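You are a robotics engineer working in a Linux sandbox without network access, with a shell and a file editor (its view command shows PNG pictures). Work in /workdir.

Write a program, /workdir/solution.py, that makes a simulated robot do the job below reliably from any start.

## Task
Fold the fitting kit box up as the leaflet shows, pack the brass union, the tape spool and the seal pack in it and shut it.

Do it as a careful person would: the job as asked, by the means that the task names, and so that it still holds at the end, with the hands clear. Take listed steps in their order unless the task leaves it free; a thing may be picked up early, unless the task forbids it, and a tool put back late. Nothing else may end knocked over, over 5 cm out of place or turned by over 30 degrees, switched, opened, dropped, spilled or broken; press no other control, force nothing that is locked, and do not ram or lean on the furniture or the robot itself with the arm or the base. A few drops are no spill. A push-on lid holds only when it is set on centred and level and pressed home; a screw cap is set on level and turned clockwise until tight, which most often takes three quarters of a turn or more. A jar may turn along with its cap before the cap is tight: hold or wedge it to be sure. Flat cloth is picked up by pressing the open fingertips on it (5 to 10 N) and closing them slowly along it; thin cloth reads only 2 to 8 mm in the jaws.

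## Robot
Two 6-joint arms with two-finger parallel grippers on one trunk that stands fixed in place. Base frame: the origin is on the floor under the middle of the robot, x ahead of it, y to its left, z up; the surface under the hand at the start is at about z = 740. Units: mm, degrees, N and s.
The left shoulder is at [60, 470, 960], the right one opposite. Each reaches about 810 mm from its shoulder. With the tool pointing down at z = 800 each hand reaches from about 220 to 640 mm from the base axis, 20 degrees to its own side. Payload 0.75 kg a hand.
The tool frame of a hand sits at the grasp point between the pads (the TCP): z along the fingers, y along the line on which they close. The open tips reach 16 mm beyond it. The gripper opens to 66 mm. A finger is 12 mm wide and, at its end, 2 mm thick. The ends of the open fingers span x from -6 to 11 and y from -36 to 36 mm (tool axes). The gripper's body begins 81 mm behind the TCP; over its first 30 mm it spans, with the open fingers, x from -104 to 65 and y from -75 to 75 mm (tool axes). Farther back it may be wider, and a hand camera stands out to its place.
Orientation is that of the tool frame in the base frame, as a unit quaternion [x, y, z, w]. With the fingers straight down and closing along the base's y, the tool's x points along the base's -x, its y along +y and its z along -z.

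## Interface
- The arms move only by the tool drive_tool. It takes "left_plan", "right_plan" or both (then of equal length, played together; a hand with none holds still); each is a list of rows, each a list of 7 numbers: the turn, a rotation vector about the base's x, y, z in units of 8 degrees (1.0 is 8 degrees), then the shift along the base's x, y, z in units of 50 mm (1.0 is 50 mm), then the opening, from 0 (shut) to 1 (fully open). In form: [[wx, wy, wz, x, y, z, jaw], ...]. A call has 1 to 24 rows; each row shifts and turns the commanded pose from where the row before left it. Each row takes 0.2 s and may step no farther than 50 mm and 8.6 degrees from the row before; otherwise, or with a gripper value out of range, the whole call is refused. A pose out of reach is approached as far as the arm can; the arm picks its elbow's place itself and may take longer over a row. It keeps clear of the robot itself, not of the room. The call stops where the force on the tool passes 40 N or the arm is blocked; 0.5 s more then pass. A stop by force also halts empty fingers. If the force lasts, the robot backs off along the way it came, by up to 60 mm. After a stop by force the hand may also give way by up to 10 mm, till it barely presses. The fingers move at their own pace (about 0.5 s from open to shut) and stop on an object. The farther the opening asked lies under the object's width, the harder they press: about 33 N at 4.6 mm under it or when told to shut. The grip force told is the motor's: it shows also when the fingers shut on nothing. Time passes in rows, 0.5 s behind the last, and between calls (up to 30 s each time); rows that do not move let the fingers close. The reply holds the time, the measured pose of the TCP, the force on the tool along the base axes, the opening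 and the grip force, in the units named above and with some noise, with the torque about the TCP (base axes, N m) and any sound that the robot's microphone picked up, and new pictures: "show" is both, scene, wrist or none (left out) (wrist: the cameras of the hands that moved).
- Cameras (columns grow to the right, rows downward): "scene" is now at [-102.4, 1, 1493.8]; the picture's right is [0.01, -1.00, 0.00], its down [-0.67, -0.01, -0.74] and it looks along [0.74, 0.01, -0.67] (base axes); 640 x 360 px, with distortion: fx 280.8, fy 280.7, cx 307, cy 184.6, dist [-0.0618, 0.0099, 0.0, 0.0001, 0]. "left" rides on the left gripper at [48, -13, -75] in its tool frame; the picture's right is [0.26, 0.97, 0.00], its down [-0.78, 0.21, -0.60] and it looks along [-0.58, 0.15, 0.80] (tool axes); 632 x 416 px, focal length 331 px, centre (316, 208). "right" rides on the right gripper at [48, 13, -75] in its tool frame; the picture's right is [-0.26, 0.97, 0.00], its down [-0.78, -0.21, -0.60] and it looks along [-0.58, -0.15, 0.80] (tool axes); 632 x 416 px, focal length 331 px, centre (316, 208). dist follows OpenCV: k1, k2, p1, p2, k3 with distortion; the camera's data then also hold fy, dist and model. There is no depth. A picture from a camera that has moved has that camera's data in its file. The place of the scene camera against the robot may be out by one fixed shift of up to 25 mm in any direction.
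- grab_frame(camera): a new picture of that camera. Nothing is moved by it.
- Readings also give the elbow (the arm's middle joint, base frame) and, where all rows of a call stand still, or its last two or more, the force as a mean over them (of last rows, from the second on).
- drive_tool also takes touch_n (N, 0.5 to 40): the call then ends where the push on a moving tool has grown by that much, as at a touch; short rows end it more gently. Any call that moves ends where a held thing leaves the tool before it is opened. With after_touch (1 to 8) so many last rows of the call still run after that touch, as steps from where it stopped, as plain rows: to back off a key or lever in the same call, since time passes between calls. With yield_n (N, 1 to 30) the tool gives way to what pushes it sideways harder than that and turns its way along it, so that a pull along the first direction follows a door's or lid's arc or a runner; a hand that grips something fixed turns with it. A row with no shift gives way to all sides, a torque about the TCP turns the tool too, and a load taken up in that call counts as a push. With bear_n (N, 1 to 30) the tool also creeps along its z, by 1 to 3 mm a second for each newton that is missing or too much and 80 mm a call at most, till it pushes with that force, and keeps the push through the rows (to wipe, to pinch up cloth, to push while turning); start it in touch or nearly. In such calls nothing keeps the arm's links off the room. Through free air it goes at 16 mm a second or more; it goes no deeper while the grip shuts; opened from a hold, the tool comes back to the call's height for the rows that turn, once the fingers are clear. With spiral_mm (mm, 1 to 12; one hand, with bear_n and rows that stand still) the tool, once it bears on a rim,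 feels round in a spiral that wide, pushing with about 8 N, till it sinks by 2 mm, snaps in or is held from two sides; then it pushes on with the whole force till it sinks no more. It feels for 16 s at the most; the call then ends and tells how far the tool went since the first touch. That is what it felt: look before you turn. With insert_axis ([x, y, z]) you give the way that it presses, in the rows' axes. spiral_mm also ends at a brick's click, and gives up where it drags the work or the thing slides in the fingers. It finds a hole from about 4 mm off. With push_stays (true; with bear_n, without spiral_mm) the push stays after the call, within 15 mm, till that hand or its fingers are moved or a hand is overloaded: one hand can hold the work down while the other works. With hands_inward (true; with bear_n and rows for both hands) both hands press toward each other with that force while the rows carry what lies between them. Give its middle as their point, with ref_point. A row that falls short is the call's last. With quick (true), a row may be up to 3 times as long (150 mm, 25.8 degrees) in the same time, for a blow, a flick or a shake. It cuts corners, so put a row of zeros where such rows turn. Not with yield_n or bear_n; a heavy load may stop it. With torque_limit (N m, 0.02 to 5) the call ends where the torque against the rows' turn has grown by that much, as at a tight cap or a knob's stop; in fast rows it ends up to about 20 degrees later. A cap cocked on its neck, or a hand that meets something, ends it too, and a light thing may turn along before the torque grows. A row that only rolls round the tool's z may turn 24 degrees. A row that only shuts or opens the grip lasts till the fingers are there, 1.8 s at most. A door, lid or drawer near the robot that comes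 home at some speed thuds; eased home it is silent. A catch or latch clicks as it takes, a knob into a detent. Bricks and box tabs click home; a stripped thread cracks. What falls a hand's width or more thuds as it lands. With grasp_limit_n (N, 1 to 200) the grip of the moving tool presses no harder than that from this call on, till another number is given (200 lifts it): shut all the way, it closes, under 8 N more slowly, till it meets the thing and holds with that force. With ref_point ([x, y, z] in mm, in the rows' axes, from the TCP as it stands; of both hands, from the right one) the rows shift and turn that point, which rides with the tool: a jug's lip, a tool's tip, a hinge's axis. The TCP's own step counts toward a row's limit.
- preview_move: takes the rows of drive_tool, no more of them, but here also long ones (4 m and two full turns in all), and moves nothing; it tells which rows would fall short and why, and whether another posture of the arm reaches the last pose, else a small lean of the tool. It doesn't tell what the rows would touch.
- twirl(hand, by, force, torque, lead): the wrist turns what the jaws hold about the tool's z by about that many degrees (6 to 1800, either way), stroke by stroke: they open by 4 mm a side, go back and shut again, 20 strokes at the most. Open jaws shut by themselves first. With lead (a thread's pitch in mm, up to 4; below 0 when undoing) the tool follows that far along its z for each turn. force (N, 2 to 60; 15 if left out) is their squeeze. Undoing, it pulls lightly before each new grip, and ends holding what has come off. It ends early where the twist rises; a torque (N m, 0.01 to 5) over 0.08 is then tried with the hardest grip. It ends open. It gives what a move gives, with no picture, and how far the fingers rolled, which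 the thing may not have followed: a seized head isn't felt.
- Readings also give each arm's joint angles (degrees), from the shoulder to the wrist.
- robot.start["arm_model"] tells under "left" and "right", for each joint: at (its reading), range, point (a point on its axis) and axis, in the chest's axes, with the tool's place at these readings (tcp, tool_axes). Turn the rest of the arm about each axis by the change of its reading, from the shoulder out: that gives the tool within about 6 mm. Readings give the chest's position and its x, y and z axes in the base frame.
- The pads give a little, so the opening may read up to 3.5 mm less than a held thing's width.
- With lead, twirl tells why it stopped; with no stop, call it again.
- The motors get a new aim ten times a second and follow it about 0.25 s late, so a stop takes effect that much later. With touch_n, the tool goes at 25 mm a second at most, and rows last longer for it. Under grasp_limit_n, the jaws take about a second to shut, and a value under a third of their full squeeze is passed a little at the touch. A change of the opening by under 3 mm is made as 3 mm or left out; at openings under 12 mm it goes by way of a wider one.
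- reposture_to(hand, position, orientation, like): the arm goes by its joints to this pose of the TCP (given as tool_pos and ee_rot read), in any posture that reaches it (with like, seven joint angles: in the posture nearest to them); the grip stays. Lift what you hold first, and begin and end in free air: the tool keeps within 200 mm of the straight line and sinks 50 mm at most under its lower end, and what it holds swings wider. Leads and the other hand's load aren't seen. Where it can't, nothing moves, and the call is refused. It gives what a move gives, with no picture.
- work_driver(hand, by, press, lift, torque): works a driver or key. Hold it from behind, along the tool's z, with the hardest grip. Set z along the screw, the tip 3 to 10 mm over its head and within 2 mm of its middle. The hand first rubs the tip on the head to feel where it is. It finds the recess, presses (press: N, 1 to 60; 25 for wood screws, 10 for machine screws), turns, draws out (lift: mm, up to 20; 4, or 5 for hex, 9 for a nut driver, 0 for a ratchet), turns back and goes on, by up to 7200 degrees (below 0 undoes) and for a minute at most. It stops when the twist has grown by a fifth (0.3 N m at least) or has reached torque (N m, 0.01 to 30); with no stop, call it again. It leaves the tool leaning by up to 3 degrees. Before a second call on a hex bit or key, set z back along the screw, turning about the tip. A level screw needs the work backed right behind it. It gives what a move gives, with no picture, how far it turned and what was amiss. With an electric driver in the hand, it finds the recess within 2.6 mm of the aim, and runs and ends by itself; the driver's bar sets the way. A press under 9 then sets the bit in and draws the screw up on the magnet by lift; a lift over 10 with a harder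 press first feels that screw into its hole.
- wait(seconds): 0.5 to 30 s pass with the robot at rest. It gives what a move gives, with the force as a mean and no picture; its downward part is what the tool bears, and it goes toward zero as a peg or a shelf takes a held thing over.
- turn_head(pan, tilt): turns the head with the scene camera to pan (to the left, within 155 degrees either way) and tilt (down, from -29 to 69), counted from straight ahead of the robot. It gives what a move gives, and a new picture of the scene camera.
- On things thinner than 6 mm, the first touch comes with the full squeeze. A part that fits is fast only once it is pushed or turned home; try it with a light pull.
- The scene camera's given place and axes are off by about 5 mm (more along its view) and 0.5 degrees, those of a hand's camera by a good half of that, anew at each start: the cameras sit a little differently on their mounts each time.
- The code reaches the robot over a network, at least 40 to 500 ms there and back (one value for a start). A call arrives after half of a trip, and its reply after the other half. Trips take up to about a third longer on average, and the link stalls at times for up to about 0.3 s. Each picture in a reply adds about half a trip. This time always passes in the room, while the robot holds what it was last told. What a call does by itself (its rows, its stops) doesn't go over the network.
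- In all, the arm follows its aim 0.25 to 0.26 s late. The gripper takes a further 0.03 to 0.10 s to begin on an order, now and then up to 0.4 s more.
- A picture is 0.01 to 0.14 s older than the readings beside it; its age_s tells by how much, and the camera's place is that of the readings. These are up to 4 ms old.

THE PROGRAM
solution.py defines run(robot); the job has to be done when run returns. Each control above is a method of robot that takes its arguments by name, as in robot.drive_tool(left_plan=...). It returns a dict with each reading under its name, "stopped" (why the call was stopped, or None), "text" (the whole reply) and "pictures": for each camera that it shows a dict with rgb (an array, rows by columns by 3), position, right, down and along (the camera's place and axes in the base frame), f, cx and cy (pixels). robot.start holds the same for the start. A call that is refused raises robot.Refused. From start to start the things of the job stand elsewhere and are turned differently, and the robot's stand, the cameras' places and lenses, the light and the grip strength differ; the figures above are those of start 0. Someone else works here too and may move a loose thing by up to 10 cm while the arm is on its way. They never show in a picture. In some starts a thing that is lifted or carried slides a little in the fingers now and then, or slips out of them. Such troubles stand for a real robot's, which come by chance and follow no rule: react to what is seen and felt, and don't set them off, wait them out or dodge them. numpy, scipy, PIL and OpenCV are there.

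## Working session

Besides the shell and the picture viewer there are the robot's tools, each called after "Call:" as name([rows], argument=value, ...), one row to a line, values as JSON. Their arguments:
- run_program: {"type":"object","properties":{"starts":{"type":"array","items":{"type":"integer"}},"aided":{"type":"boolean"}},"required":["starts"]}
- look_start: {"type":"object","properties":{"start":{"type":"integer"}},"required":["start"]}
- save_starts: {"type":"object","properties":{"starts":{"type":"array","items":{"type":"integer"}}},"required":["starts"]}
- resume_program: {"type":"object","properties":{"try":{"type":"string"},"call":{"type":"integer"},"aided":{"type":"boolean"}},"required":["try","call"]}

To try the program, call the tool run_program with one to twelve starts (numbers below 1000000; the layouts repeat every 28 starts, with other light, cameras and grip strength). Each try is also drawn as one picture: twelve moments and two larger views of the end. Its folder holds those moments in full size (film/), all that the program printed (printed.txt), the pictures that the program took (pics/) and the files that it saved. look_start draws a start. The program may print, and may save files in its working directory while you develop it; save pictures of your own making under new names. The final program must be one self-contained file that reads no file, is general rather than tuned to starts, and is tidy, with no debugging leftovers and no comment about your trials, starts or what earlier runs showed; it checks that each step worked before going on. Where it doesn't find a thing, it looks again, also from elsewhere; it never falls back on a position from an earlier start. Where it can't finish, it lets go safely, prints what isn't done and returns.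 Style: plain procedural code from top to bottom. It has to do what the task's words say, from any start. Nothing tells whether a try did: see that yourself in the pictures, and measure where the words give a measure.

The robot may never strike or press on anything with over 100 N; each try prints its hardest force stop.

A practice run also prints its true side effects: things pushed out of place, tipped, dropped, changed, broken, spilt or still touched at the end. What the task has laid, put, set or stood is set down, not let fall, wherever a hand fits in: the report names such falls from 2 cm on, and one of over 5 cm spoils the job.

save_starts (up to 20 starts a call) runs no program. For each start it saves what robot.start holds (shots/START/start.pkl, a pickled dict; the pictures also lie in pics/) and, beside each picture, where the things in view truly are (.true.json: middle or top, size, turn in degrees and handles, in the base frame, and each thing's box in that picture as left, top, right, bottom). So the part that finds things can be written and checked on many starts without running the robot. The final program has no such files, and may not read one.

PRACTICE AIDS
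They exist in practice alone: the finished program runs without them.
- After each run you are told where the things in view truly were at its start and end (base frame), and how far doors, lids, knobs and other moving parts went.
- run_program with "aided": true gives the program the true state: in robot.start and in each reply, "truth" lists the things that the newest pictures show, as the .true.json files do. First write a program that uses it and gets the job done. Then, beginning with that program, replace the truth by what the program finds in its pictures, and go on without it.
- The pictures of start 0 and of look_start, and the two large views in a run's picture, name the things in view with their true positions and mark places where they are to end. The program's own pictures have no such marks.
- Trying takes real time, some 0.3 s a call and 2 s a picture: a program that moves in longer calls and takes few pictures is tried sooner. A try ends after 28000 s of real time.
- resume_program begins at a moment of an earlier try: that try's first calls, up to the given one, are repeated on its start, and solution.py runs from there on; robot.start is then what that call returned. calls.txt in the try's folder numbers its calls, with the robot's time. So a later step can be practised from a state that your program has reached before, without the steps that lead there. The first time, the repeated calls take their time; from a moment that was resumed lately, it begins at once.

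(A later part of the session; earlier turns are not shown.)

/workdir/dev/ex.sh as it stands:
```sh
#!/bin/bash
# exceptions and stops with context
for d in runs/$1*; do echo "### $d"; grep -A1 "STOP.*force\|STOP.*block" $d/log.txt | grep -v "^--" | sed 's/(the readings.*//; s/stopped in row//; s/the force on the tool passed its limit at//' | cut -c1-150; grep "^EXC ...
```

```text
truly, at the start (base frame, mm): fitting kit box middle [443.0, 64.0, 741.0], turned -170.0 degrees; brass union middle [438.0, 319.0, 752.0], turned -173.0 degrees; fitting kit box inside top [444.0, 62.0, 743.0], turned -170.0 degrees; tape spool middle [319.0, 321.0, 749.0], turned -153.0 degrees; seal pack middle [566.0, -357.0, 751.0], turned 109.0 degrees; fitting kit box right back ear middle [357.0, -60.0, 741.0], turned to 0.0 degrees (shut 90.0, open 0.0); fitting kit box right lid wing middle [386.0, -162.0, 741.0], turned to 0.0 degrees (shut 90.0, open 0.0); fitting kit box back wall middle [462.0, -42.0, 741.0], turned to -0.0 degrees (shut 90.0, open 0.0); fitting kit box right side middle [338.0, 45.0, 741.0], turned to -0.0 degrees (shut 90.0, open 0.0); fitting kit box lid middle [480.0, -142.0, 741.0], turned to 0.0 degrees (shut 90.0, open 0.0); fitting kit box inner wall middle [414.0, 226.0, 741.0], turned to -0.0 degrees (shut 90.0, open 0.0); fitting kit box wall top middle [419.0, 198.0, 741.0], turned to -0.0 degrees (shut 90.0, open 0.0); fitting kit box front wall middle [424.0, 170.0, 741.0], turned to -0.0 degrees (shut 90.0, open 0.0); fitting kit box right front ear middle [319.0, 151.0, 741.0], turned to -0.0 degrees (shut 90.0, open 0.0); fitting kit box lid flap middle [497.0, -238.0, 741.0], turned to 0.0 degrees (shut 90.0, open 0.0); fitting kit box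 left lid wing middle [576.0, -128.0, 741.0], turned to 0.0 degrees (shut 90.0, open 0.0)
truly, at the end (base frame, mm): fitting kit box middle [393.0, 11.0, 741.0], turned -179.0 degrees; brass union middle [362.0, 40.0, 755.0], turned 21.0 degrees; fitting kit box inside top [393.0, 9.0, 743.0], turned -179.0 degrees; tape spool middle [422.0, 34.0, 752.0], turned 47.0 degrees; seal pack middle [363.0, -21.0, 754.0], turned -91.0 degrees; fitting kit box wall top middle [391.0, 89.0, 793.0], turned to 88.1 degrees (shut 90.0, open 0.0); fitting kit box front wall middle [391.0, 93.0, 767.0], turned to 89.4 degrees (shut 90.0, open 0.0); fitting kit box inner wall middle [391.0, 85.0, 768.0], turned to 91.1 degrees (shut 90.0, open 0.0); fitting kit box back wall middle [394.0, -72.0, 767.0], turned to 87.7 degrees (shut 90.0, open 0.0); fitting kit box lid middle [393.0, 4.0, 789.0], turned to 94.6 degrees (shut 90.0, open 0.0); fitting kit box right side middle [311.0, 9.0, 767.0], turned to 89.7 degrees (shut 90.0, open 0.0); fitting kit box left side middle [474.0, 12.0, 767.0], turned to 89.7 degrees (shut 90.0, open 0.0)
truly, parts that move: fitting kit box right back ear turns from 90 (shut) to 0 (open) degrees: 0 at the start, -38.6 to 153.9 on the way, 89.5 at the end; fitting kit box right lid wing turns from 90 (shut) to 0 (open) degrees: 0 at the start, 0 to 157.5 on the way, 92.2 at the end; fitting kit box back wall turns from 90 (shut) to 0 (open) degrees: -0 at the start, -2.6 to 90.5 on the way, 87.7 at the end; fitting kit box right side turns from 90 (shut) to 0 (open) degrees: -0 at the start, -0 to 149.4 on the way, 89.7 at the end; fitting kit box lid turns from 90 (shut) to 0 (open) degrees: 0 at the start, -2.8 to 94.6 on the way, 94.6 at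 the end; fitting kit box inner wall turns from 90 (shut) to 0 (open) degrees: -0 at the start, -1.6 to 111.8 on the way, 91.1 at the end; fitting kit box wall top turns from 90 (shut) to 0 (open) degrees: -0 at the start, -0 to 96 on the way, 88.1 at the end; fitting kit box front wall turns from 90 (shut) to 0 (open) degrees: -0 at the start, -0.1 to 90.5 on the way, 89.4 at the end
The box is folded, packed and shut.

start 3015: the program ran to its end; ended at 969 s after 404 calls; force stops 0; side effects: none; picture: runs/076_start3015/film.png
truly, at the start (base frame, mm): fitting kit box middle [449.0, 83.0, 741.0], turned 140.0 degrees; brass union middle [591.0, 338.0, 752.0], turned 87.0 degrees; fitting kit box inside top [447.0, 82.0, 743.0], turned 140.0 degrees; tape spool middle [417.0, 389.0, 749.0], turned 86.0 degrees; seal pack middle [442.0, -318.0, 751.0], turned -7.0 degrees; fitting kit box lid middle [315.0, -78.0, 741.0], turned to -0.0 degrees (shut 90.0, open 0.0); fitting kit box back wall middle [380.0, 1.0, 741.0], turned to -0.0 degrees (shut 90.0, open 0.0); fitting kit box left lid wing middle [387.0, -142.0, 741.0], turned to 0.0 degrees (shut 90.0, open 0.0); fitting kit box right lid wing middle [238.0, -19.0, 741.0], turned to 0.0 degrees (shut 90.0, open 0.0); fitting kit box left back ear middle [462.0, -67.0, 741.0], turned to 0.0 degrees (shut 90.0, open 0.0); fitting kit box lid flap middle [252.0, -153.0, 741.0], turned to -0.0 degrees (shut 90.0, open 0.0); fitting kit box right back ear middle [298.0, 69.0, 741.0], turned to 0.0 degrees (shut 90.0, open 0.0); fitting kit box left side middle [531.0, 14.0, 741.0], turned to -0.0 degrees (shut 90.0, open 0.0); fitting kit box right side middle [366.0, 152.0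, 741.0], turned to 0.0 degrees (shut 90.0, open 0.0); fitting kit box right front ear middle [435.0, 234.0, 741.0], turned to -0.0 degrees (shut 90.0, open 0.0); fitting kit box front wall middle [517.0, 165.0, 741.0], turned to -0.0 degrees (shut 90.0, open 0.0)
truly, at the end (base frame, mm): fitting kit box middle [394.0, 6.0, 741.0], turned -178.0 degrees; brass union middle [366.0, 37.0, 755.0], turned 16.0 degrees; fitting kit box inside top [394.0, 4.0, 743.0], turned -178.0 degrees; tape spool middle [426.0, 42.0, 752.0], turned 12.0 degrees; seal pack middle [365.0, -27.0, 754.0], turned 91.0 degrees; fitting kit box wall top middle [392.0, 85.0, 793.0], turned to 88.9 degrees (shut 90.0, open 0.0); fitting kit box front wall middle [392.0, 88.0, 767.0], turned to 89.4 degrees (shut 90.0, open 0.0); fitting kit box inner wall middle [392.0, 81.0, 767.0], turned to 90.3 degrees (shut 90.0, open 0.0); fitting kit box back wall middle [397.0, -76.0, 767.0], turned to 87.7 degrees (shut 90.0, open 0.0); fitting kit box lid middle [394.0, -1.0, 789.0], turned to 94.6 degrees (shut 90.0, open 0.0); fitting kit box right side middle [313.0, 4.0, 767.0], turned to 89.7 degrees (shut 90.0, open 0.0); fitting kit box left side middle [476.0, 9.0, 767.0], turned to 89.7 degrees (shut 90.0, open 0.0)
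truly, parts that move: fitting kit box lid turns from 90 (shut) to 0 (open) degrees: -0 at the start, -3.4 to 94.6 on the way, 94.6 at the end; fitting kit box back wall turns from 90 (shut) to 0 (open) degrees: -0 at the start, -2.6 to 90.5 on the way, 87.7 at the end; fitting kit box left lid wing turns from 90 (shut) to 0 (open) degrees: 0 at the start, 0 to 156 on the way, 89.4 at the end; fitting kit box right lid wing turns from 90 (shut) to 0 (open) degrees: 0 at the start, 0 to 159.7 on the way, 94.3 at the end; fitting kit box left back ear turns from 90 (shut) to 0 (open) degrees: 0 at the start, -66.2 to 153.4 on the way, 89.5 at the end; fitting kit box lid flap turns from 90 (shut) to 0 (open) degrees: -0 at the start, -18.7 to 128.8 on the way, 85.2 at the end; fitting kit box right back ear turns from 90 (shut) to 0 (open) degrees: 0 at the start, -38.8 to 152.8 on the way, 89.5 at the end; fitting kit box left side turns from 90 (shut) to 0 (open) degrees: -0 at the start, -0 to 157.5 on the way, 89.7 at the end
The box is folded, packed and shut.

start 3016: the program ran to its end; ended at 950 s after 397 calls; force stops 0; side effects: none; picture: runs/076_start3016/film.png
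truly, at the start (base frame, mm): fitting kit box middle [478.0, 57.0, 741.0], turned -178.0 degrees; brass union middle [471.0, 266.0, 752.0], turned -139.0 degrees; fitting kit box inside top [478.0, 56.0, 743.0], turned -178.0 degrees; tape spool middle [542.0, 311.0, 749.0], turned 1.0 degrees; seal pack middle [643.0, -386.0, 751.0], turned -108.0 degrees; fitting kit box right lid wing middle [390.0, -159.0, 741.0], turned to 0.0 degrees (shut 90.0, open 0.0); fitting kit box right back ear middle [375.0, -54.0, 741.0], turned to 0.0 degrees (shut 90.0, open 0.0); fitting kit box inner wall middle [472.0, 222.0, 741.0], turned to -0.0 degrees (shut 90.0, open 0.0); fitting kit box wall top middle [473.0, 193.0, 741.0], turned to -0.0 degrees (shut 90.0, open 0.0); fitting kit box lid middle [486.0, -152.0, 741.0], turned to 0.0 degrees (shut 90.0, open 0.0); fitting kit box front wall middle [474.0, 164.0, 741.0], turned to -0.0 degrees (shut 90.0, open 0.0); fitting kit box right front ear middle [367.0, 161.0, 741.0], turned to -0.0 degrees (shut 90.0, open 0.0); fitting kit box back wall middle [482.0, -50.0, 741.0], turned to -0.0 degrees (shut 90.0, open 0.0); fitting kit box right side middle [371.0, 53.0, 741.0], turned to -0.0 degrees (shut 90.0, open 0.0); fitting kit box lid flap middle [490.0, -249.0, 741.0], turned to 0.0 degrees (shut 90.0, open 0.0); fitting kit box left front ear middle [581.0, 169.0, 741.0], turned to -0.0 degrees (shut 90.0, open 0.0)
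truly, at the end (base frame, mm): fitting kit box middle [398.0, 13.0, 741.0], turned -177.0 degrees; brass union middle [366.0, 40.0, 755.0], turned 144.0 degrees; fitting kit box inside top [398.0, 11.0, 743.0], turned -177.0 degrees; tape spool middle [427.0, 43.0, 752.0], turned -158.0 degrees; seal pack middle [371.0, -21.0, 754.0], turned -88.0 degrees; fitting kit box wall top middle [393.0, 91.0, 793.0], turned to 89.4 degrees (shut 90.0, open 0.0); fitting kit box front wall middle [393.0, 94.0, 767.0], turned to 89.4 degrees (shut 90.0, open 0.0); fitting kit box inner wall middle [394.0, 87.0, 767.0], turned to 89.8 degrees (shut 90.0, open 0.0); fitting kit box back wall middle [402.0, -70.0, 767.0], turned to 87.6 degrees (shut 90.0, open 0.0); fitting kit box lid middle [398.0, 6.0, 791.0], turned to 93.7 degrees (shut 90.0, open 0.0); fitting kit box right side middle [316.0, 8.0, 767.0], turned to 89.9 degrees (shut 90.0, open 0.0); fitting kit box left side middle [479.0, 17.0, 767.0], turned to 89.7 degrees (shut 90.0, open 0.0)
truly, parts that move: fitting kit box right lid wing turns from 90 (shut) to 0 (open) degrees: 0 at the start, 0 to 163.2 on the way, 95.7 at the end; fitting kit box right back ear turns from 90 (shut) to 0 (open) degrees: 0 at the start, -59.7 to 153.4 on the way, 89.5 at the end; fitting kit box inner wall turns from 90 (shut) to 0 (open) degrees: -0 at the start, -0 to 107.6 on the way, 89.8 at the end; fitting kit box wall top turns from 90 (shut) to 0 (open) degrees: -0 at the start, -0 to 94 on the way, 89.4 at the end; fitting kit box lid turns from 90 (shut) to 0 (open) degrees: 0 at the start, -1.4 to 93.7 on the way, 93.7 at the end; fitting kit box front wall turns from 90 (shut) to 0 (open) degrees: -0 at the start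, -0.1 to 90.5 on the way, 89.4 at the end; fitting kit box right front ear turns from 90 (shut) to 0 (open) degrees: -0 at the start, -59.7 to 153.7 on the way, 89.6 at the end; fitting kit box back wall turns from 90 (shut) to 0 (open) degrees: -0 at the start, -2.6 to 90.5 on the way, 87.6 at the end
The box is folded, packed and shut.

start 3017: the program ran to its end; ended at 901 s after 416 calls; force stops 0; side effects: none; picture: runs/076_start3017/film.png
truly, at the start (base frame, mm): fitting kit box middle [444.0, 56.0, 741.0], turned 157.0 degrees; brass union middle [635.0, 219.0, 752.0], turned -76.0 degrees; fitting kit box inside top [443.0, 54.0, 743.0], turned 157.0 degrees; tape spool middle [350.0, 292.0, 749.0], turned 131.0 degrees; seal pack middle [510.0, -378.0, 751.0], turned 88.0 degrees; fitting kit box right front ear middle [388.0, 197.0, 741.0], turned to -0.0 degrees (shut 90.0, open 0.0); fitting kit box lid middle [361.0, -136.0, 741.0], turned to 0.0 degrees (shut 90.0, open 0.0); fitting kit box back wall middle [401.0, -43.0, 741.0], turned to -0.0 degrees (shut 90.0, open 0.0); fitting kit box right side middle [345.0, 98.0, 741.0], turned to -0.0 degrees (shut 90.0, open 0.0); fitting kit box right lid wing middle [271.0, -101.0, 741.0], turned to 0.0 degrees (shut 90.0, open 0.0); fitting kit box right back ear middle [303.0, 0.0, 741.0], turned to 0.0 degrees (shut 90.0, open 0.0); fitting kit box front wall middle [486.0, 154.0, 741.0], turned to -0.0 degrees (shut 90.0, open 0.0); fitting kit box wall top middle [498.0, 181.0, 741.0], turned to -0.0 degrees (shut 90.0, open 0.0); fitting kit box inner wall middle [509.0, 207.0, 741.0], turned to -0.0 degrees (shut 90.0, open 0.0); fitting kit box left lid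 wing middle [448.0, -178.0, 741.0], turned to 0.0 degrees (shut 90.0, open 0.0); fitting kit box lid flap middle [322.0, -226.0, 741.0], turned to 0.0 degrees (shut 90.0, open 0.0)
truly, at the end (base frame, mm): fitting kit box middle [394.0, 16.0, 741.0], turned -176.0 degrees; brass union middle [360.0, 46.0, 755.0], turned 129.0 degrees; fitting kit box inside top [394.0, 15.0, 743.0], turned -176.0 degrees; tape spool middle [423.0, 47.0, 752.0], turned -39.0 degrees; seal pack middle [367.0, -19.0, 754.0], turned 94.0 degrees; fitting kit box wall top middle [388.0, 95.0, 793.0], turned to 88.8 degrees (shut 90.0, open 0.0); fitting kit box front wall middle [388.0, 98.0, 767.0], turned to 89.4 degrees (shut 90.0, open 0.0); fitting kit box inner wall middle [388.0, 91.0, 767.0], turned to 90.4 degrees (shut 90.0, open 0.0); fitting kit box back wall middle [401.0, -66.0, 767.0], turned to 87.7 degrees (shut 90.0, open 0.0); fitting kit box lid middle [395.0, 9.0, 789.0], turned to 94.7 degrees (shut 90.0, open 0.0); fitting kit box right side middle [313.0, 10.0, 767.0], turned to 89.7 degrees (shut 90.0, open 0.0); fitting kit box left side middle [476.0, 23.0, 767.0], turned to 89.7 degrees (shut 90.0, open 0.0); box leaflet middle [766.0, -86.0, 873.0], turned -101.0 degrees
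truly, parts that move: fitting kit box right front ear turns from 90 (shut) to 0 (open) degrees: -0 at the start, -44.2 to 153.1 on the way, 89.6 at the end; fitting kit box lid turns from 90 (shut) to 0 (open) degrees: 0 at the start, -2.7 to 94.7 on the way, 94.7 at the end; fitting kit box back wall turns from 90 (shut) to 0 (open) degrees: -0 at the start, -2.7 to 90.5 on the way, 87.7 at the end; fitting kit box right side turns from 90 (shut) to 0 (open) degrees: -0 at the start, -0 to 150.8 on the way, 89.7 at the end; fitting kit box right lid wing turns from 90 (shut) to 0 (open) degrees: 0 at the start, -0.1 to 156.3 on the way, 91.2 at the end; fitting kit box right back ear turns from 90 (shut) to 0 (open) degrees: 0 at the start, -44.1 to 153.9 on the way, 89.6 at the end; fitting kit box front wall turns from 90 (shut) to 0 (open) degrees: -0 at the start, -0.1 to 90.5 on the way, 89.4 at the end; fitting kit box wall top turns from 90 (shut) to 0 (open) degrees: -0 at the start, -0 to 96.6 on the way, 88.8 at the end
The box is folded, packed and shut.

start 3018: the program ran to its end; ended at 954 s after 395 calls; force stops 0; side effects: seal pack was let fall 5 cm into its place; picture: runs/076_start3018/film.png
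truly, at the start (base frame, mm): fitting kit box middle [421.0, 74.0, 741.0], turned 168.0 degrees; brass union middle [582.0, 278.0, 752.0], turned -5.0 degrees; fitting kit box inside top [421.0, 72.0, 743.0], turned 168.0 degrees; tape spool middle [475.0, 316.0, 749.0], turned -50.0 degrees; seal pack middle [325.0, -431.0, 751.0], turned -75.0 degrees; fitting kit box lid middle [377.0, -131.0, 741.0], turned to 0.0 degrees (shut 90.0, open 0.0); fitting kit box left lid wing middle [471.0, -154.0, 741.0], turned to 0.0 degrees (shut 90.0, open 0.0); fitting kit box lid flap middle [357.0, -226.0, 741.0], turned to 0.0 degrees (shut 90.0, open 0.0); fitting kit box back wall middle [399.0, -31.0, 741.0], turned to -0.0 degrees (shut 90.0, open 0.0); fitting kit box right lid wing middle [282.0, -114.0, 741.0], turned to 0.0 degrees (shut 90.0, open 0.0); fitting kit box left back ear middle [503.0, -53.0, 741.0], turned to 0.0 degrees (shut 90.0, open 0.0); fitting kit box right front ear middle [339.0, 201.0, 741.0], turned to -0.0 degrees (shut 90.0, open 0.0); fitting kit box right back ear middle [294.0, -8.0, 741.0], turned to 0.0 degrees (shut 90.0, open 0.0); fitting kit box inner wall middle [455.0, 235.0, 741.0], turned to -0.0 degrees (shut 90.0, open 0.0); fitting kit box wall top middle [449.0, 207.0, 741.0], turned to -0.0 degrees (shut 90.0, open 0.0); fitting kit box front wall middle [443.0, 179.0, 741.0], turned to -0.0 degrees (shut 90.0, open 0.0)
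truly, at the end (base frame, mm): fitting kit box middle [392.0, 12.0, 741.0], turned -176.0 degrees; brass union middle [360.0, 43.0, 755.0], turned -161.0 degrees; fitting kit box inside top [392.0, 11.0, 743.0], turned -176.0 degrees; tape spool middle [422.0, 41.0, 752.0], turned 154.0 degrees; seal pack middle [369.0, -32.0, 754.0], turned 95.0 degrees; fitting kit box wall top middle [386.0, 91.0, 793.0], turned to 89.6 degrees (shut 90.0, open 0.0); fitting kit box front wall middle [386.0, 94.0, 767.0], turned to 89.4 degrees (shut 90.0, open 0.0); fitting kit box inner wall middle [387.0, 87.0, 767.0], turned to 89.6 degrees (shut 90.0, open 0.0); fitting kit box back wall middle [397.0, -70.0, 767.0], turned to 87.7 degrees (shut 90.0, open 0.0); fitting kit box lid middle [392.0, 5.0, 790.0], turned to 94.3 degrees (shut 90.0, open 0.0); fitting kit box right side middle [310.0, 7.0, 767.0], turned to 89.7 degrees (shut 90.0, open 0.0); fitting kit box right lid wing middle [314.0, 3.0, 770.0], turned to 88.2 degrees (shut 90.0, open 0.0); fitting kit box left side middle [473.0, 18.0, 767.0], turned to 89.7 degrees (shut 90.0, open 0.0)
truly, parts that move: fitting kit box lid turns from 90 (shut) to 0 (open) degrees: 0 at the start, -2.5 to 94.3 on the way, 94.3 at the end; fitting kit box left lid wing turns from 90 (shut) to 0 (open) degrees: 0 at the start, 0 to 156.5 on the way, 91.8 at the end; fitting kit box lid flap turns from 90 (shut) to 0 (open) degrees: 0 at the start, -14.2 to 131.4 on the way, 85.4 at the end; fitting kit box back wall turns from 90 (shut) to 0 (open) degrees: -0 at the start, -3.2 to 90.5 on the way, 87.7 at the end; fitting kit box right lid wing turns from 90 (shut) to 0 (open) degrees: 0 at the start, 0 to 157.3 on the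 way, 88.2 at the end; fitting kit box left back ear turns from 90 (shut) to 0 (open) degrees: 0 at the start, -70.8 to 152.7 on the way, 89.7 at the end; fitting kit box right front ear turns from 90 (shut) to 0 (open) degrees: -0 at the start, -43.1 to 153.7 on the way, 89.6 at the end; fitting kit box right back ear turns from 90 (shut) to 0 (open) degrees: 0 at the start, -43 to 153.8 on the way, 89.8 at the end
The box is folded, packed and shut.

start 3019: the program ran to its end; ended at 1000 s after 406 calls; force stops 0; side effects: none; picture: runs/076_start3019/film.png
truly, at the start (base frame, mm): fitting kit box middle [440.0, 42.0, 741.0], turned -156.0 degrees; brass union middle [359.0, 323.0, 752.0], turned -166.0 degrees; fitting kit box inside top [441.0, 41.0, 743.0], turned -156.0 degrees; tape spool middle [517.0, 305.0, 749.0], turned -76.0 degrees; seal pack middle [341.0, -443.0, 751.0], turned 48.0 degrees; fitting kit box inner wall middle [373.0, 192.0, 741.0], turned to -0.0 degrees (shut 90.0, open 0.0); fitting kit box wall top middle [384.0, 166.0, 741.0], turned to -0.0 degrees (shut 90.0, open 0.0); fitting kit box front wall middle [396.0, 140.0, 741.0], turned to -0.0 degrees (shut 90.0, open 0.0); fitting kit box right front ear middle [298.0, 97.0, 741.0], turned to -0.0 degrees (shut 90.0, open 0.0); fitting kit box left front ear middle [494.0, 184.0, 741.0], turned to -0.0 degrees (shut 90.0, open 0.0); fitting kit box right side middle [342.0, -2.0, 741.0], turned to -0.0 degrees (shut 90.0, open 0.0); fitting kit box left side middle [538.0, 86.0, 741.0], turned to -0.0 degrees (shut 90.0, open 0.0); fitting kit box right back ear middle [386.0, -99.0, 741.0], turned to 0.0 degrees (shut 90.0, open 0.0); fitting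 kit box right lid wing middle [438.0, -191.0, 741.0], turned to 0.0 degrees (shut 90.0, open 0.0); fitting kit box back wall middle [484.0, -56.0, 741.0], turned to -0.0 degrees (shut 90.0, open 0.0); fitting kit box left back ear middle [581.0, -12.0, 741.0], turned to 0.0 degrees (shut 90.0, open 0.0)
truly, at the end (base frame, mm): fitting kit box middle [397.0, 21.0, 741.0], turned -177.0 degrees; brass union middle [363.0, 49.0, 755.0], turned 110.0 degrees; fitting kit box inside top [397.0, 19.0, 743.0], turned -177.0 degrees; tape spool middle [426.0, 48.0, 752.0], turned 131.0 degrees; seal pack middle [369.0, -19.0, 754.0], turned 93.0 degrees; fitting kit box wall top middle [392.0, 99.0, 793.0], turned to 89.1 degrees (shut 90.0, open 0.0); fitting kit box front wall middle [392.0, 102.0, 767.0], turned to 89.4 degrees (shut 90.0, open 0.0); fitting kit box inner wall middle [393.0, 95.0, 767.0], turned to 90.1 degrees (shut 90.0, open 0.0); fitting kit box back wall middle [402.0, -62.0, 767.0], turned to 87.7 degrees (shut 90.0, open 0.0); fitting kit box lid middle [398.0, 14.0, 789.0], turned to 94.6 degrees (shut 90.0, open 0.0); fitting kit box right side middle [316.0, 16.0, 767.0], turned to 89.8 degrees (shut 90.0, open 0.0); fitting kit box right lid wing middle [322.0, 12.0, 770.0], turned to 92.8 degrees (shut 90.0, open 0.0); fitting kit box left side middle [479.0, 26.0, 767.0], turned to 89.7 degrees (shut 90.0, open 0.0)
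truly, parts that move: fitting kit box inner wall turns from 90 (shut) to 0 (open) degrees: -0 at the start, -0 to 110 on the way, 90.1 at the end; fitting kit box wall top turns from 90 (shut) to 0 (open) degrees: -0 at the start, -0 to 96.9 on the way, 89.1 at the end; fitting kit box front wall turns from 90 (shut) to 0 (open) degrees: -0 at the start, -0.1 to 90.5 on the way, 89.4 at the end; fitting kit box right front ear turns from 90 (shut) to 0 (open) degrees: -0 at the start, -53.5 to 153.9 on the way, 89.6 at the end; fitting kit box left front ear turns from 90 (shut) to 0 (open) degrees: -0 at the start, -40.2 to 153.8 on the way, 89.6 at the end; fitting kit box right side turns from 90 (shut) to 0 (open) degrees: -0 at the start, -0 to 153.3 on the way, 89.8 at the end; fitting kit box left side turns from 90 (shut) to 0 (open) degrees: -0 at the start, -0 to 149.9 on the way, 89.7 at the end; fitting kit box right back ear turns from 90 (shut) to 0 (open) degrees: 0 at the start, -53.4 to 153.9 on the way, 89.5 at the end
The box is folded, packed and shut.
```

```bash
cd /workdir; dev/ex.sh 076; n=$(grep -n "== pack" runs/076_start3018/log.txt | head -1 | cut -d: -f1); tail -n +$n runs/076_start3018/log.txt | grep -v "fit scene" | sed -e "s/{.*}//" | cut -c1-170 | awk '/== shut_lid/{exit} {print}'
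```

```text
### runs/076_start3002
### runs/076_start3007
### runs/076_start3012
EXC move_aside RuntimeError('the seal pack is not where it was seen')
### runs/076_start3013
### runs/076_start3014
### runs/076_start3015
### runs/076_start3016
### runs/076_start3017
EXC pack RuntimeError('the seal pack has moved')
### runs/076_start3018
EXC pack RuntimeError('the part has slipped out of the hand')
### runs/076_start3019
EXC pack RuntimeError('the brass union is not firmly in the hand')
### runs/076_start3030
EXC pack RuntimeError('the part has slipped out of the hand')
### runs/076_start3035
== pack('brass union', ) call 243
match scene brass union 0.85 [577 276 0] err -5 -2
match scene tape spool 0.78 [475 315 0] err 0 -1
match scene tape spool 0.78 [475 315 0] err 0 -1
match scene seal pack 0.92 [346 -450 288] err -3 1
#247 669s pick:885 l[576 275 74] e[-1 -1 -1] g66
match left brass union 0.80 [582 276 0] err 0 -2
#249 671s pick:893 l[582 276 39] e[0 0 -1] g66
match left brass union 0.79 [583 276 0] err 1 -2
#251 674s pick:898 l[583 277 6] e[2 1 1] g66
#252 676s pick:900 l[583 278 5] e[1 2 -1] g36
#254 678s pick:903 l[581 280 18] e[-1 3 -5] g36 brass[580 281 766 1]
#257 684s pack:1485 l[30 -29 79] e[0 -3 -1] g36 brass[356 32 823 0]
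#259 688s put_down:913 l[29 -25 11] e[0 -2 3] g36 brass[358 27 755 0]
#260 690s put_down:919 l[30 -26 5] e[0 -3 -3] g46
#262 697s park:355 l[50 -501 261] e[-2 0 1] g66
-> False
== pack('brass union', ) call 262
match scene brass union 0.94 [358 27 0] err 0 0
lies_well brass union 29 -25 True
-> True
== pack('tape spool', ) call 264
match scene tape spool 0.78 [475 315 0] err 0 -1
match scene brass union 0.94 [358 27 0] err 0 0
match scene tape spool 0.78 [475 315 0] err 0 -1
match scene seal pack 0.92 [346 -450 288] err -3 1
#268 705s pick:885 l[475 316 71] e[0 1 -4] g66
match left tape spool 0.86 [474 315 0] err -1 -1
#270 707s pick:893 l[475 316 39] e[1 1 -1] g66
match left tape spool 0.79 [475 314 0] err 0 -2
#272 709s pick:898 l[474 316 4] e[1 2 -1] g66
#273 712s pick:900 l[474 316 4] e[1 2 -1] g51
#275 714s pick:903 l[475 315 23] e[1 1 -0] g51 tape [475 316 768 0]
#278 720s pack:1485 l[-34 -25 80] e[-2 1 2] g51 tape [421 32 826 0]
#280 724s put_down:913 l[-29 -29 7] e[0 -2 -0] g51 tape [416 35 752 0]
#281 725s put_down:919 l[-28 -29 4] e[2 -3 -3] g61 box[-2 0 0] s-=89
#283 733s park:355 l[51 -500 262] e[-1 1 2] g66 box[-2 0 1]
-> False
== pack('tape spool', ) call 283
match scene tape spool 0.74 [418 36 0] err 1 1
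lies_well tape spool -29 -30 True
-> True
== pack('seal pack', ) call 285
match scene tape spool 0.74 [418 36 0] err 1 1
match scene seal pack 0.92 [346 -450 288] err -3 1
match scene brass union 0.94 [358 27 0] err -1 0
match scene tape spool 0.74 [418 36 0] err 1 1
#289 740s pick:885 r[344 -452 71] e[-2 -2 -4] g66
match right tape spool 0.25 [360 -447 0] err -57 -482
match right seal pack 0.87 [347 -453 285] err -2 -2
#291 744s pick:893 r[343 -453 37] e[-4 0 -3] g66
match right tape spool 0.23 [330 -416 0] err -87 -451
match right seal pack 0.84 [347 -452 285] err -2 -1
#293 748s pick:898 r[351 -453 5] e[1 0 -2] g66
#294 750s pick:900 r[353 -453 5] e[2 0 -1] g41 seal [353 -450 751 1]
#296 753s pick:903 r[352 -454 23] e[2 0 -0] g41 seal [353 -451 769 1]
#301 766s pack:1485 r[32 37 81] e[2 0 1] g40 seal [363 -36 821 2]
#303 769s put_down:913 r[29 35 13] e[1 -2 5] g40 seal [365 -35 754 0]
#304 771s put_down:919 r[31 38 3] e[3 1 -5] g50
#306 779s park:355 r[128 495 262] e[0 -1 2] g66
-> False
== pack('seal pack', ) call 306
match scene tape spool 0.74 [418 36 0] err 0 0
match scene seal pack 0.86 [364 -33 90] err -1 1
lies_well seal pack 30 35 True
-> True
== pack('brass union', ) call 308
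match scene brass union 0.94 [358 27 0] err -1 0
lies_well brass union 31 -25 True
match scene tape spool 0.74 [418 36 0] err 0 0
match scene tape spool 0.74 [418 36 0] err 0 0
match scene seal pack 0.86 [364 -33 90] err -1 1
#312 788s pick:885 l[356 27 78] e[-2 0 0] g66
match left brass union 0.77 [361 28 0] err 2 1
#314 790s pick:893 l[361 30 64] e[0 2 1] g50
match left brass union 0.77 [361 28 0] err 2 1
#316 793s pick:898 l[363 27 12] e[2 1 4] g50
#317 796s pick:900 l[362 28 8] e[1 2 1] g36
#319 798s pick:903 l[361 28 24] e[0 3 -2] g36 brass[358 29 771 0]
#322 804s pack:1485 l[31 -28 77] e[1 -2 -3] g36 brass[359 34 824 0]
#324 808s put_down:913 l[30 -27 8] e[0 -3 0] g36 brass[359 32 756 0]
#325 809s put_down:919 l[29 -26 4] e[0 -3 -5] g46
#327 817s park:355 l[50 -500 262] e[-4 1 2] g66
-> False
== pack('brass union', ) call 327
match scene brass union 0.94 [358 33 0] err -1 1
lies_well brass union 31 -31 True
-> True
== pack('tape spool', ) call 329
match scene tape spool 0.74 [418 36 0] err 0 0
lies_well tape spool -29 -30 True
match scene brass union 0.94 [358 33 0] err -1 1
match scene tape spool 0.74 [418 36 0] err 0 0
match scene seal pack 0.87 [367 -36 99] err 2 0
#333 826s pick:885 l[415 33 79] e[-3 -3 1] g66
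match left tape spool 0.80 [417 34 0] err -1 -2
#335 831s pick:893 l[416 37 58] e[-1 3 -5] g66
match left tape spool 0.68 [418 35 0] err 0 -1
#337 833s pick:898 l[416 30 14] e[-1 -2 3] g66 back=35
#338 836s pick:900 l[416 29 13] e[-1 -2 2] g51 tape [419 30 752 0]
#340 838s pick:903 l[416 32 24] e[-2 0 -2] g51 tape [418 32 763 1]
#343 844s pack:1485 l[-32 -27 82] e[0 -1 -3] g51 tape [422 33 821 1]
#345 848s put_down:913 l[-32 -27 13] e[1 -2 0] g51 tape [422 33 752 1]
#346 850s put_down:919 l[-30 -27 10] e[3 -2 -3] g61 box[-2 -1 1] brass[362 33 755 0] seal [369 -34 754 0]
#348 857s park:355 l[51 -504 261] e[-2 -3 1] g66 box[-2 -1 1]
-> False
== pack('tape spool', ) call 348
match scene tape spool 0.74 [424 33 0] err 0 0
lies_well tape spool -32 -26 True
-> True
== pack('seal pack', ) call 350
match scene tape spool 0.74 [424 33 0] err 0 0
match scene seal pack 0.87 [370 -33 99] err 1 1
lies_well seal pack 27 36 True
match scene brass union 0.93 [361 33 0] err -1 0
match scene tape spool 0.74 [424 33 0] err 0 0
#354 867s pick:885 l[364 -30 79] e[-3 -2 1] g66
match left tape spool 0.56 [425 32 0] err 1 -1
match left seal pack 0.87 [369 -36 96] err 0 -2
#356 872s pick:893 l[364 -30 61] e[-3 2 -3] g54
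match left tape spool 0.56 [425 32 0] err 1 -1
match left seal pack 0.87 [368 -36 96] err -1 -2
#358 878s pick:898 l[371 -38 12] e[-1 0 2] g54
#359 880s pick:900 l[372 -39 12] e[0 0 1] g41 seal [372 -34 754 0]
#361 882s pick:903 l[371 -37 23] e[-1 2 -4] g41 seal [371 -32 765 0]
STOP row 7 (left hand): the held thing left the t
#365 887s pack:1485 l[28 37 84] e[-2 0 0] g0 seal [372 -37 754 0]
#367 890s put_down:913 l[29 39 25] e[-2 1 13] g0 Fl25 tape [425 31 752 0] seal [374 -40 754 0]
EXC pack RuntimeError('the part has slipped out of the hand')
#368 892s let_go:929 l[29 39 26] e[0 0 1] g0 r[134 496 261] e[0 0 0] g66
#369 893s let_go:936 r[134 496 261] e[0 0 -0] g66
#370 895s let_go:942 l[30 38 122] e[0 0 2] g0 r[134 496 261] e[0 0 -0] g66
#371 901s park:355 l[55 -502 259] e[0 -1 -1] g66 r[132 497 258] e[0 0 -2] g66
== pack('seal pack', ) call 372
match scene tape spool 0.72 [427 30 0] err 2 -1
match scene seal pack 0.86 [376 -42 99] err 2 -2
lies_well seal pack 22 43 True
-> True
```

```bash
cd /workdir; sed -n 75,229p src/b_move.py
```

```text
def solve(hand, place, axes, tip=PAD_END, near=None, spare=0):
    """Joint readings that put the tip at a pose in the frame, or None.  The roll may fall short by spare degrees."""
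    state = EST['state']
    shift, lean = state[STAND[hand]][:3], turn_by(state[STAND[hand]][3:])
    place = FRAME['origin'] + FRAME['axes'] @ (place - axes @ tip) - shift - shoulder(hand)
    q = joints_for(hand, shoulder(hand) + lean.T @ place, lean.T @ FRAME['axes'] @ axes, near)
    if q is None:
        return None
    q = q - state[JOINTS[hand]]
    if near is not None:
        q[5] = near[5] + wrap(q[5] - near[5])
    within = q.clip(*JOINT_RANGE.T)
    return within if (abs(q - within) <= [0, 0, 0, 0, 0, spare]).all() else None


def from_base(x, y, height):
    return FRAME['axes'].T @ ([x, y, TABLE + height] - FRAME['origin'])


def reach_for(hand, place, axes, jaw, near=None):
    """As solve, but a pose that is just out of reach is approached as far as the arm can."""
    inward = (from_base(*shoulder(hand)) - place) * [1, 1, 0]
    for short in range(13):
        q = solve(hand, place + short * inward / np.linalg.norm(inward), axes, ARM[hand]['tip'] * [1, jaw, 1], near, 9)
        if q is not None and (near is None or abs(q - near).max() < 60):
            return q
    raise RuntimeError(f'the {real_name(hand)} hand cannot reach its work')


def add_row(hand, q, jaw, force, grip=None):
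    """Queue the command under which the soft arm comes to q and pushes with the force."""
    arm = ARM[hand]
    arm['slack'] = np.clip(arm['slack'] + 4 * (q - arm['aim']), -JOINT_FRICTION, JOINT_FRICTION)
    place, axes = tool_pose(hand, q)
    load = joint_torques(hand, q, place + axes @ (arm['tip'] * [1, jaw, 1]), force)
    arm.update(aim=q, jaw=jaw, force=force)
    arm['rows'].append((*tool_pose(hand, unloaded(hand, q) + arm['slack'] + np.degrees(load / JOINT_STIFFNESS)),
                        jaw if grip is None else grip))


def line(hand, place=None, axes=None, jaw=None, force=None, tip=None, mm=30, deg=6, rows=1, grip=None):
    """Queue a straight move of the tip, at most mm and deg a row; what is left out stays."""
    arm = ARM[hand]
    if tip is not None:
        arm['tip'] = np.array(tip, float)
    (place0, axes0), jaw0, force0 = tip_pose(hand, 'aim'), arm['jaw'], arm['force']
    shift = np.zeros(3) if place is None else place - place0
    turn = np.zeros(3) if axes is None else turn_between(axes0, axes)
    jaw = jaw0 if jaw is None else jaw
    force = force0 if force is None else FRAME['axes'] @ force
    count = int(np.ceil(max(np.linalg.norm(shift) / mm, np.linalg.norm(turn) / deg, rows)))
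    for t in np.arange(1, count + 1) / count:
        opening = jaw0 + (jaw - jaw0) * t
        q = reach_for(hand, place0 + shift * t, turn_by(turn * t) @ axes0, opening, arm['aim'])
        add_row(hand, q, opening, force0 + (force - force0) * t, grip)
    arm['free'] = False


def swing(hand, place, axes, jaw, tip=PAD_END):
    """Queue a move through free air, joint by joint."""
    arm = ARM[hand]
    arm['tip'] = np.array(tip, float)
    start, end = arm['aim'], reach_for(hand, np.array(place, float), axes, jaw)
    poses = [tool_pose(hand, q) for q in np.linspace(start, end, 11)]
    count = 1 + int(max(max(np.linalg.norm(b[0] - a[0]) / 4, np.linalg.norm(turn_between(a[1], b[1])) / .8)
                        for a, b in zip(poses, poses[1:])))
    for q in np.linspace(start, end, count + 1)[1:]:
        add_row(hand, q, jaw, np.zeros(3))
    arm['free'] = True


def next_plans(aims, first):
    """The plans of one call from the first aim on, and the number of the aim behind each row."""
    mirror = LINK['mirror']
    plans, numbers = {hand: [] for hand in aims}, []
    for number in range(first, max(map(len, aims.values()))):
        steps = {hand: (turn_between(ARM[hand]['sent'][1], aim[number][1]), aim[number][0] - ARM[hand]['sent'][0])
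                 for hand, aim in aims.items()}
        parts = 1 + int(max(max(np.linalg.norm(turn) / 8.5, np.linalg.norm(shift) / 49.5) for turn, shift in steps.values()))
        if numbers and len(numbers) + parts > 24:
            break
        for hand, (turn, shift) in steps.items():
            row = np.r_[mirror[1, 1] * mirror @ turn / 8 / parts, mirror @ shift / 50 / parts, aims[hand][number][2]]
            plans[hand] += [row.tolist()] * parts
            ARM[hand].update(sent=aims[hand][number][:2], grip=aims[hand][number][2])
        numbers += [number] * parts
    return {real_name(hand) + '_plan': plan for hand, plan in plans.items()}, numbers


def go(settle=0, **options):
    """Play the queued rows of both hands together, and then some rows that stand still."""
    count = max(len(arm['rows']) for arm in ARM.values()) + settle
    moving = [hand for hand in SIDE if ARM[hand]['rows']]
    aims = {}
    for hand, arm in ARM.items():
        rows = arm['rows'] or [(*arm['sent'], arm['grip'])]
        aims[hand], arm['rows'] = rows + rows[-1:] * (count - len(rows)), []
    done = 0
    while done < count:
        plans, numbers = next_plans({hand: aims[hand] for hand in moving}, done)
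        read(LINK['robot'].drive_tool(**plans, **options))
        done, stop = numbers[-1] + 1, LINK['reply']['stopped']
        if stop:
            note_stop()
            if 'left the tool' not in stop:
                raise RuntimeError(stop)
            # Card that slips on in the jaws ends the call and lets both hands go slack: take up the rows again.
            row = re.search(r'row (\d+)', stop)
            done = min(numbers[min(int(row[1]), len(numbers)) - 1] + 1 if row else done, count - 1)
            moving = list(SIDE)
    for hand in moving:
        if ARM[hand].pop('free', False):
            check_command(hand)


def wait(seconds):
    read(LINK['robot'].wait(seconds=seconds))


def rise(hand, height):
    """Queue an end to all pushing and a move up to the height, toward the shoulder as far as the reach asks."""
    line(hand, force=0 * Z, rows=2)
    place, axes = tip_pose(hand, 'aim')
    place[2] = max(place[2], height)
    inward = (from_base(*shoulder(hand)) - place) * [1, 1, 0]
    tip = ARM[hand]['tip'] * [1, ARM[hand]['jaw'], 1]
    share = next((t for t in np.arange(0, .3, .01) if solve(hand, place + t * inward, axes, tip, spare=9) is not None), 0)
    line(hand, place + share * inward, mm=25)


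def withdraw(*hands, height=120):
    """Lift hands off their work and take them to its sides."""
    for hand in hands:
        rise(hand, height)
    go()
    for hand in hands:
        (place, axes), goal = tip_pose(hand, 'aim'), from_base(370, 280 * SIDE[hand], max(height, 160))
        foot = from_base(*shoulder(hand))
        swing(hand, goal, rz(heading(goal - foot) - heading(place - foot)) @ axes, 1)
    go()


def park(*hands):
    """Take hands out of the scene camera's view."""
    for hand in hands:
        rise(hand, 160)
        swing(hand, from_base(300, 500 * SIDE[hand], 260), FRAME['axes'].T @ tool(0, 0, 0), 1)
    go()


def lowest_tip(axes, toward=0 * Z):
    """The lowest corner of the shut fingertips, or of the open finger that lies toward a direction."""
    return 8.5 if axes[2, 0] < 0 else -1.5, 33 * np.sign(axes[:, 1] @ toward), 16
```

```bash
cd /workdir; for r in 3030 3019 3017 3012; do echo "#### $r"; grep -v "fit scene" runs/076_start$r/log.txt | sed -e "s/{.*}//" | grep -B14 -A16 "^EXC" | grep -v "match scene" | cut -c1-150; done
```

```text
#### 3030
#241 643s pick:885 r[536 -469 73] e[1 -1 -2] g66
match right brass union 0.77 [536 -473 0] err -1 4
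#243 646s pick:893 r[536 -472 40] e[0 1 -0] g66
match right brass union 0.74 [537 -473 0] err 0 4
#245 648s pick:898 r[535 -473 3] e[-1 1 -2] g66
#246 650s pick:900 r[535 -473 3] e[-1 1 -3] g36
#248 652s pick:903 r[535 -473 19] e[-1 1 -4] g36 brass[537 -478 769 0]
STOP row 6 (left hand): the held thing left the t
#253 664s pack:1485 r[31 35 75] e[1 -2 -2] g0 box[-3 4 0] brass[541 -462 752 0]
#255 667s put_down:913 r[32 41 2] e[3 2 -3] g0 box[-4 4 -0]
EXC pack RuntimeError('the part has slipped out of the hand')
#256 668s let_go:929 l[68 -499 260] e[0 0 0] g66 r[32 42 2] e[0 1 0] g0 box[-4 4 -0]
#257 670s let_go:936 l[68 -499 260] e[0 0 0] g66 box[-4 4 -0]
#258 673s let_go:942 l[68 -499 260] e[0 0 0] g66 r[31 41 225] e[-1 1 -5] g0 box[-4 4 -0]
#259 678s park:355 l[63 -499 258] e[0 0 -2] g66 r[105 501 260] e[0 1 -0] g66 box[-5 4 -0]
== pack('brass union', ) call 260
#264 684s pick:885 r[538 -454 72] e[0 -1 -3] g66
match right brass union 0.78 [540 -457 0] err -1 5
#266 686s pick:893 r[539 -456 40] e[-1 1 0] g66
match right brass union 0.76 [540 -457 0] err -1 5
#268 689s pick:898 r[539 -456 5] e[-2 2 0] g66
#269 691s pick:900 r[538 -457 4] e[-2 2 -1] g37
#271 693s pick:903 r[537 -457 19] e[-4 1 -4] g37 brass[539 -462 768 0]
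#### 3019
== pack('brass union', ) call 321
lies_well brass union 32 -25 True
#325 834s pick:885 l[357 29 79] e[-1 -1 1] g66
match left brass union 0.79 [359 31 0] err 0 -3
#327 836s pick:893 l[359 30 64] e[0 -1 1] g50
match left brass union 0.79 [359 31 0] err 0 -3
#329 839s pick:898 l[359 30 8] e[0 -1 0] g50
#330 842s pick:900 l[358 32 5] e[-1 1 -2] g37
STOP row 4 (left hand): the held thing left the t
#333 846s pick:903 l[359 35 23] e[0 3 -3] g26 brass[359 38 756 0]
EXC pack RuntimeError('the brass union is not firmly in the hand')
#335 848s let_go:929 l[360 35 23] e[0 1 0] g26 r[299 -500 261] e[0 0 -0] g66
#336 849s let_go:933 l[361 34 22] e[2 -1 6] g26
#337 852s let_go:936 l[362 33 22] e[3 -2 7] g40
#338 853s let_go:936 r[299 -500 261] e[0 0 -0] g66
#339 856s let_go:942 l[360 36 116] e[0 2 -4] g40 r[299 -500 261] e[0 0 -0] g66
#340 861s park:355 l[301 502 260] e[1 2 -0] g66 r[300 -500 258] e[0 0 -2] g66
== pack('brass union', ) call 341
lies_well brass union 28 -31 True
-> True
== pack('tape spool', ) call 343
lies_well tape spool -31 -25 True
#### 3017
lies_well tape spool -32 -29 True
-> True
== pack('seal pack', ) call 297
#301 695s pick:885 r[503 -375 75] e[1 0 -0] g66
match right tape spool 0.25 [492 -380 0] err 72 -415
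match right seal pack 0.85 [505 -378 87] err -5 0
#303 699s pick:893 r[505 -378 39] e[0 0 -1] g66 seal [515 -430 751 0]
match right tape spool 0.25 [511 -429 0] err 91 -464
match right seal pack 0.50 [512 -428 90] err -3 2
EXC pack RuntimeError('the seal pack has moved')
#305 702s let_go:929 l[299 500 260] e[0 0 -0] g66 r[505 -379 39] e[0 -1 -0] g66
#306 703s let_go:936 l[299 500 260] e[0 0 -0] g66
#307 704s let_go:936 r[505 -379 39] e[0 -1 -0] g66
#308 708s let_go:942 l[299 500 260] e[0 0 -0] g66 r[505 -378 228] e[1 0 -2] g66
#309 711s park:355 l[300 500 257] e[0 0 -3] g66 r[301 -500 261] e[1 0 1] g66
== pack('seal pack', ) call 310
#314 717s pick:885 r[509 -430 76] e[1 -1 1] g66
match right tape spool 0.24 [497 -432 0] err 77 -467
match right seal pack 0.85 [511 -431 87] err -4 -1
#316 720s pick:893 r[510 -431 40] e[-1 0 -0] g66
match right tape spool 0.25 [497 -431 0] err 77 -466
match right seal pack 0.84 [511 -431 87] err -4 -1
#### 3012
== move_aside('tape spool',) call 23
-> True
== move_aside('seal pack',) call 24
#27 64s pick:885 r[393 -330 75] e[-1 0 -0] g66
match right tape spool 0.24 [434 -310 0] err 71 -718
match right seal pack 0.88 [397 -334 42] err 0 0
#29 68s pick:893 r[395 -333 40] e[-2 1 -0] g66 seal [353 -424 751 0]
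match right tape spool 0.00 [267 -464 0] err -96 -872
match right seal pack 0.00 [267 -464 357] err -86 -40
EXC move_aside RuntimeError('the seal pack is not where it was seen')
#31 73s let_go:929 l[297 498 261] e[0 0 0] g66 r[394 -334 39] e[-1 -1 -0] g66
#32 74s let_go:936 l[297 498 261] e[0 0 0] g66
#33 76s let_go:936 r[394 -334 39] e[-1 -1 -0] g66
#34 78s let_go:942 l[297 498 261] e[0 0 0] g66 r[396 -334 120] e[0 -1 0] g66
#35 81s park:355 l[301 500 258] e[1 0 -2] g66 r[301 -499 261] e[1 1 1] g66
== move_aside('seal pack',) call 36
#39 86s pick:885 r[348 -420 74] e[-1 0 -1] g66
match right tape spool 0.24 [389 -399 0] err 26 -807
match right seal pack 0.87 [352 -424 45] err -1 0
#41 92s pick:893 r[351 -422 38] e[-1 2 -2] g66
match right tape spool 0.25 [342 -415 0] err -21 -823
match right seal pack 0.86 [352 -423 45] err -1 1
```

```bash
cd /workdir; for r in runs/06[5-9]_* runs/07[0-6]_*; do [ -f $r/log.txt ] && awk -v r=$r '/^== /{st=$2" "$3} /held thing left/{ if (st ~ /pack|move_aside/) {getline n; print r, st, $0, "|", n}}' $r/log.txt; done | cut -c1-220; grep -h "match left tape" runs/076_*/log.txt | awk '{print $5}' | sort -n | awk '$1>.4' | head -20 | tr '\n' ' '
```

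```text
runs/073_start2011 move_aside('brass union',) STOP row 4 (left hand): the held thing left the t | #37 79s pick:886 l[361 317 23] e[-1 0 -0] g26
runs/076_start3018 pack('seal pack', STOP row 7 (left hand): the held thing left the t | #365 887s pack:1485 l[28 37 84] e[-2 0 0] g0 seal [372 -37 754 0]
runs/076_start3019 pack('brass union', STOP row 4 (left hand): the held thing left the t | #333 846s pick:903 l[359 35 23] e[0 3 -3] g26 brass[359 38 756 0]
runs/076_start3030 pack('brass union', STOP row 6 (left hand): the held thing left the t | #253 664s pack:1485 r[31 35 75] e[1 -2 -2] g0 box[-3 4 0] brass[541 -462 752 0]
0.42 0.51 0.51 0.52 0.55 0.56 0.56 0.57 0.59 0.60 0.60 0.65 0.68 0.78 0.79 0.79 0.79 0.80 0.80 0.80 
```

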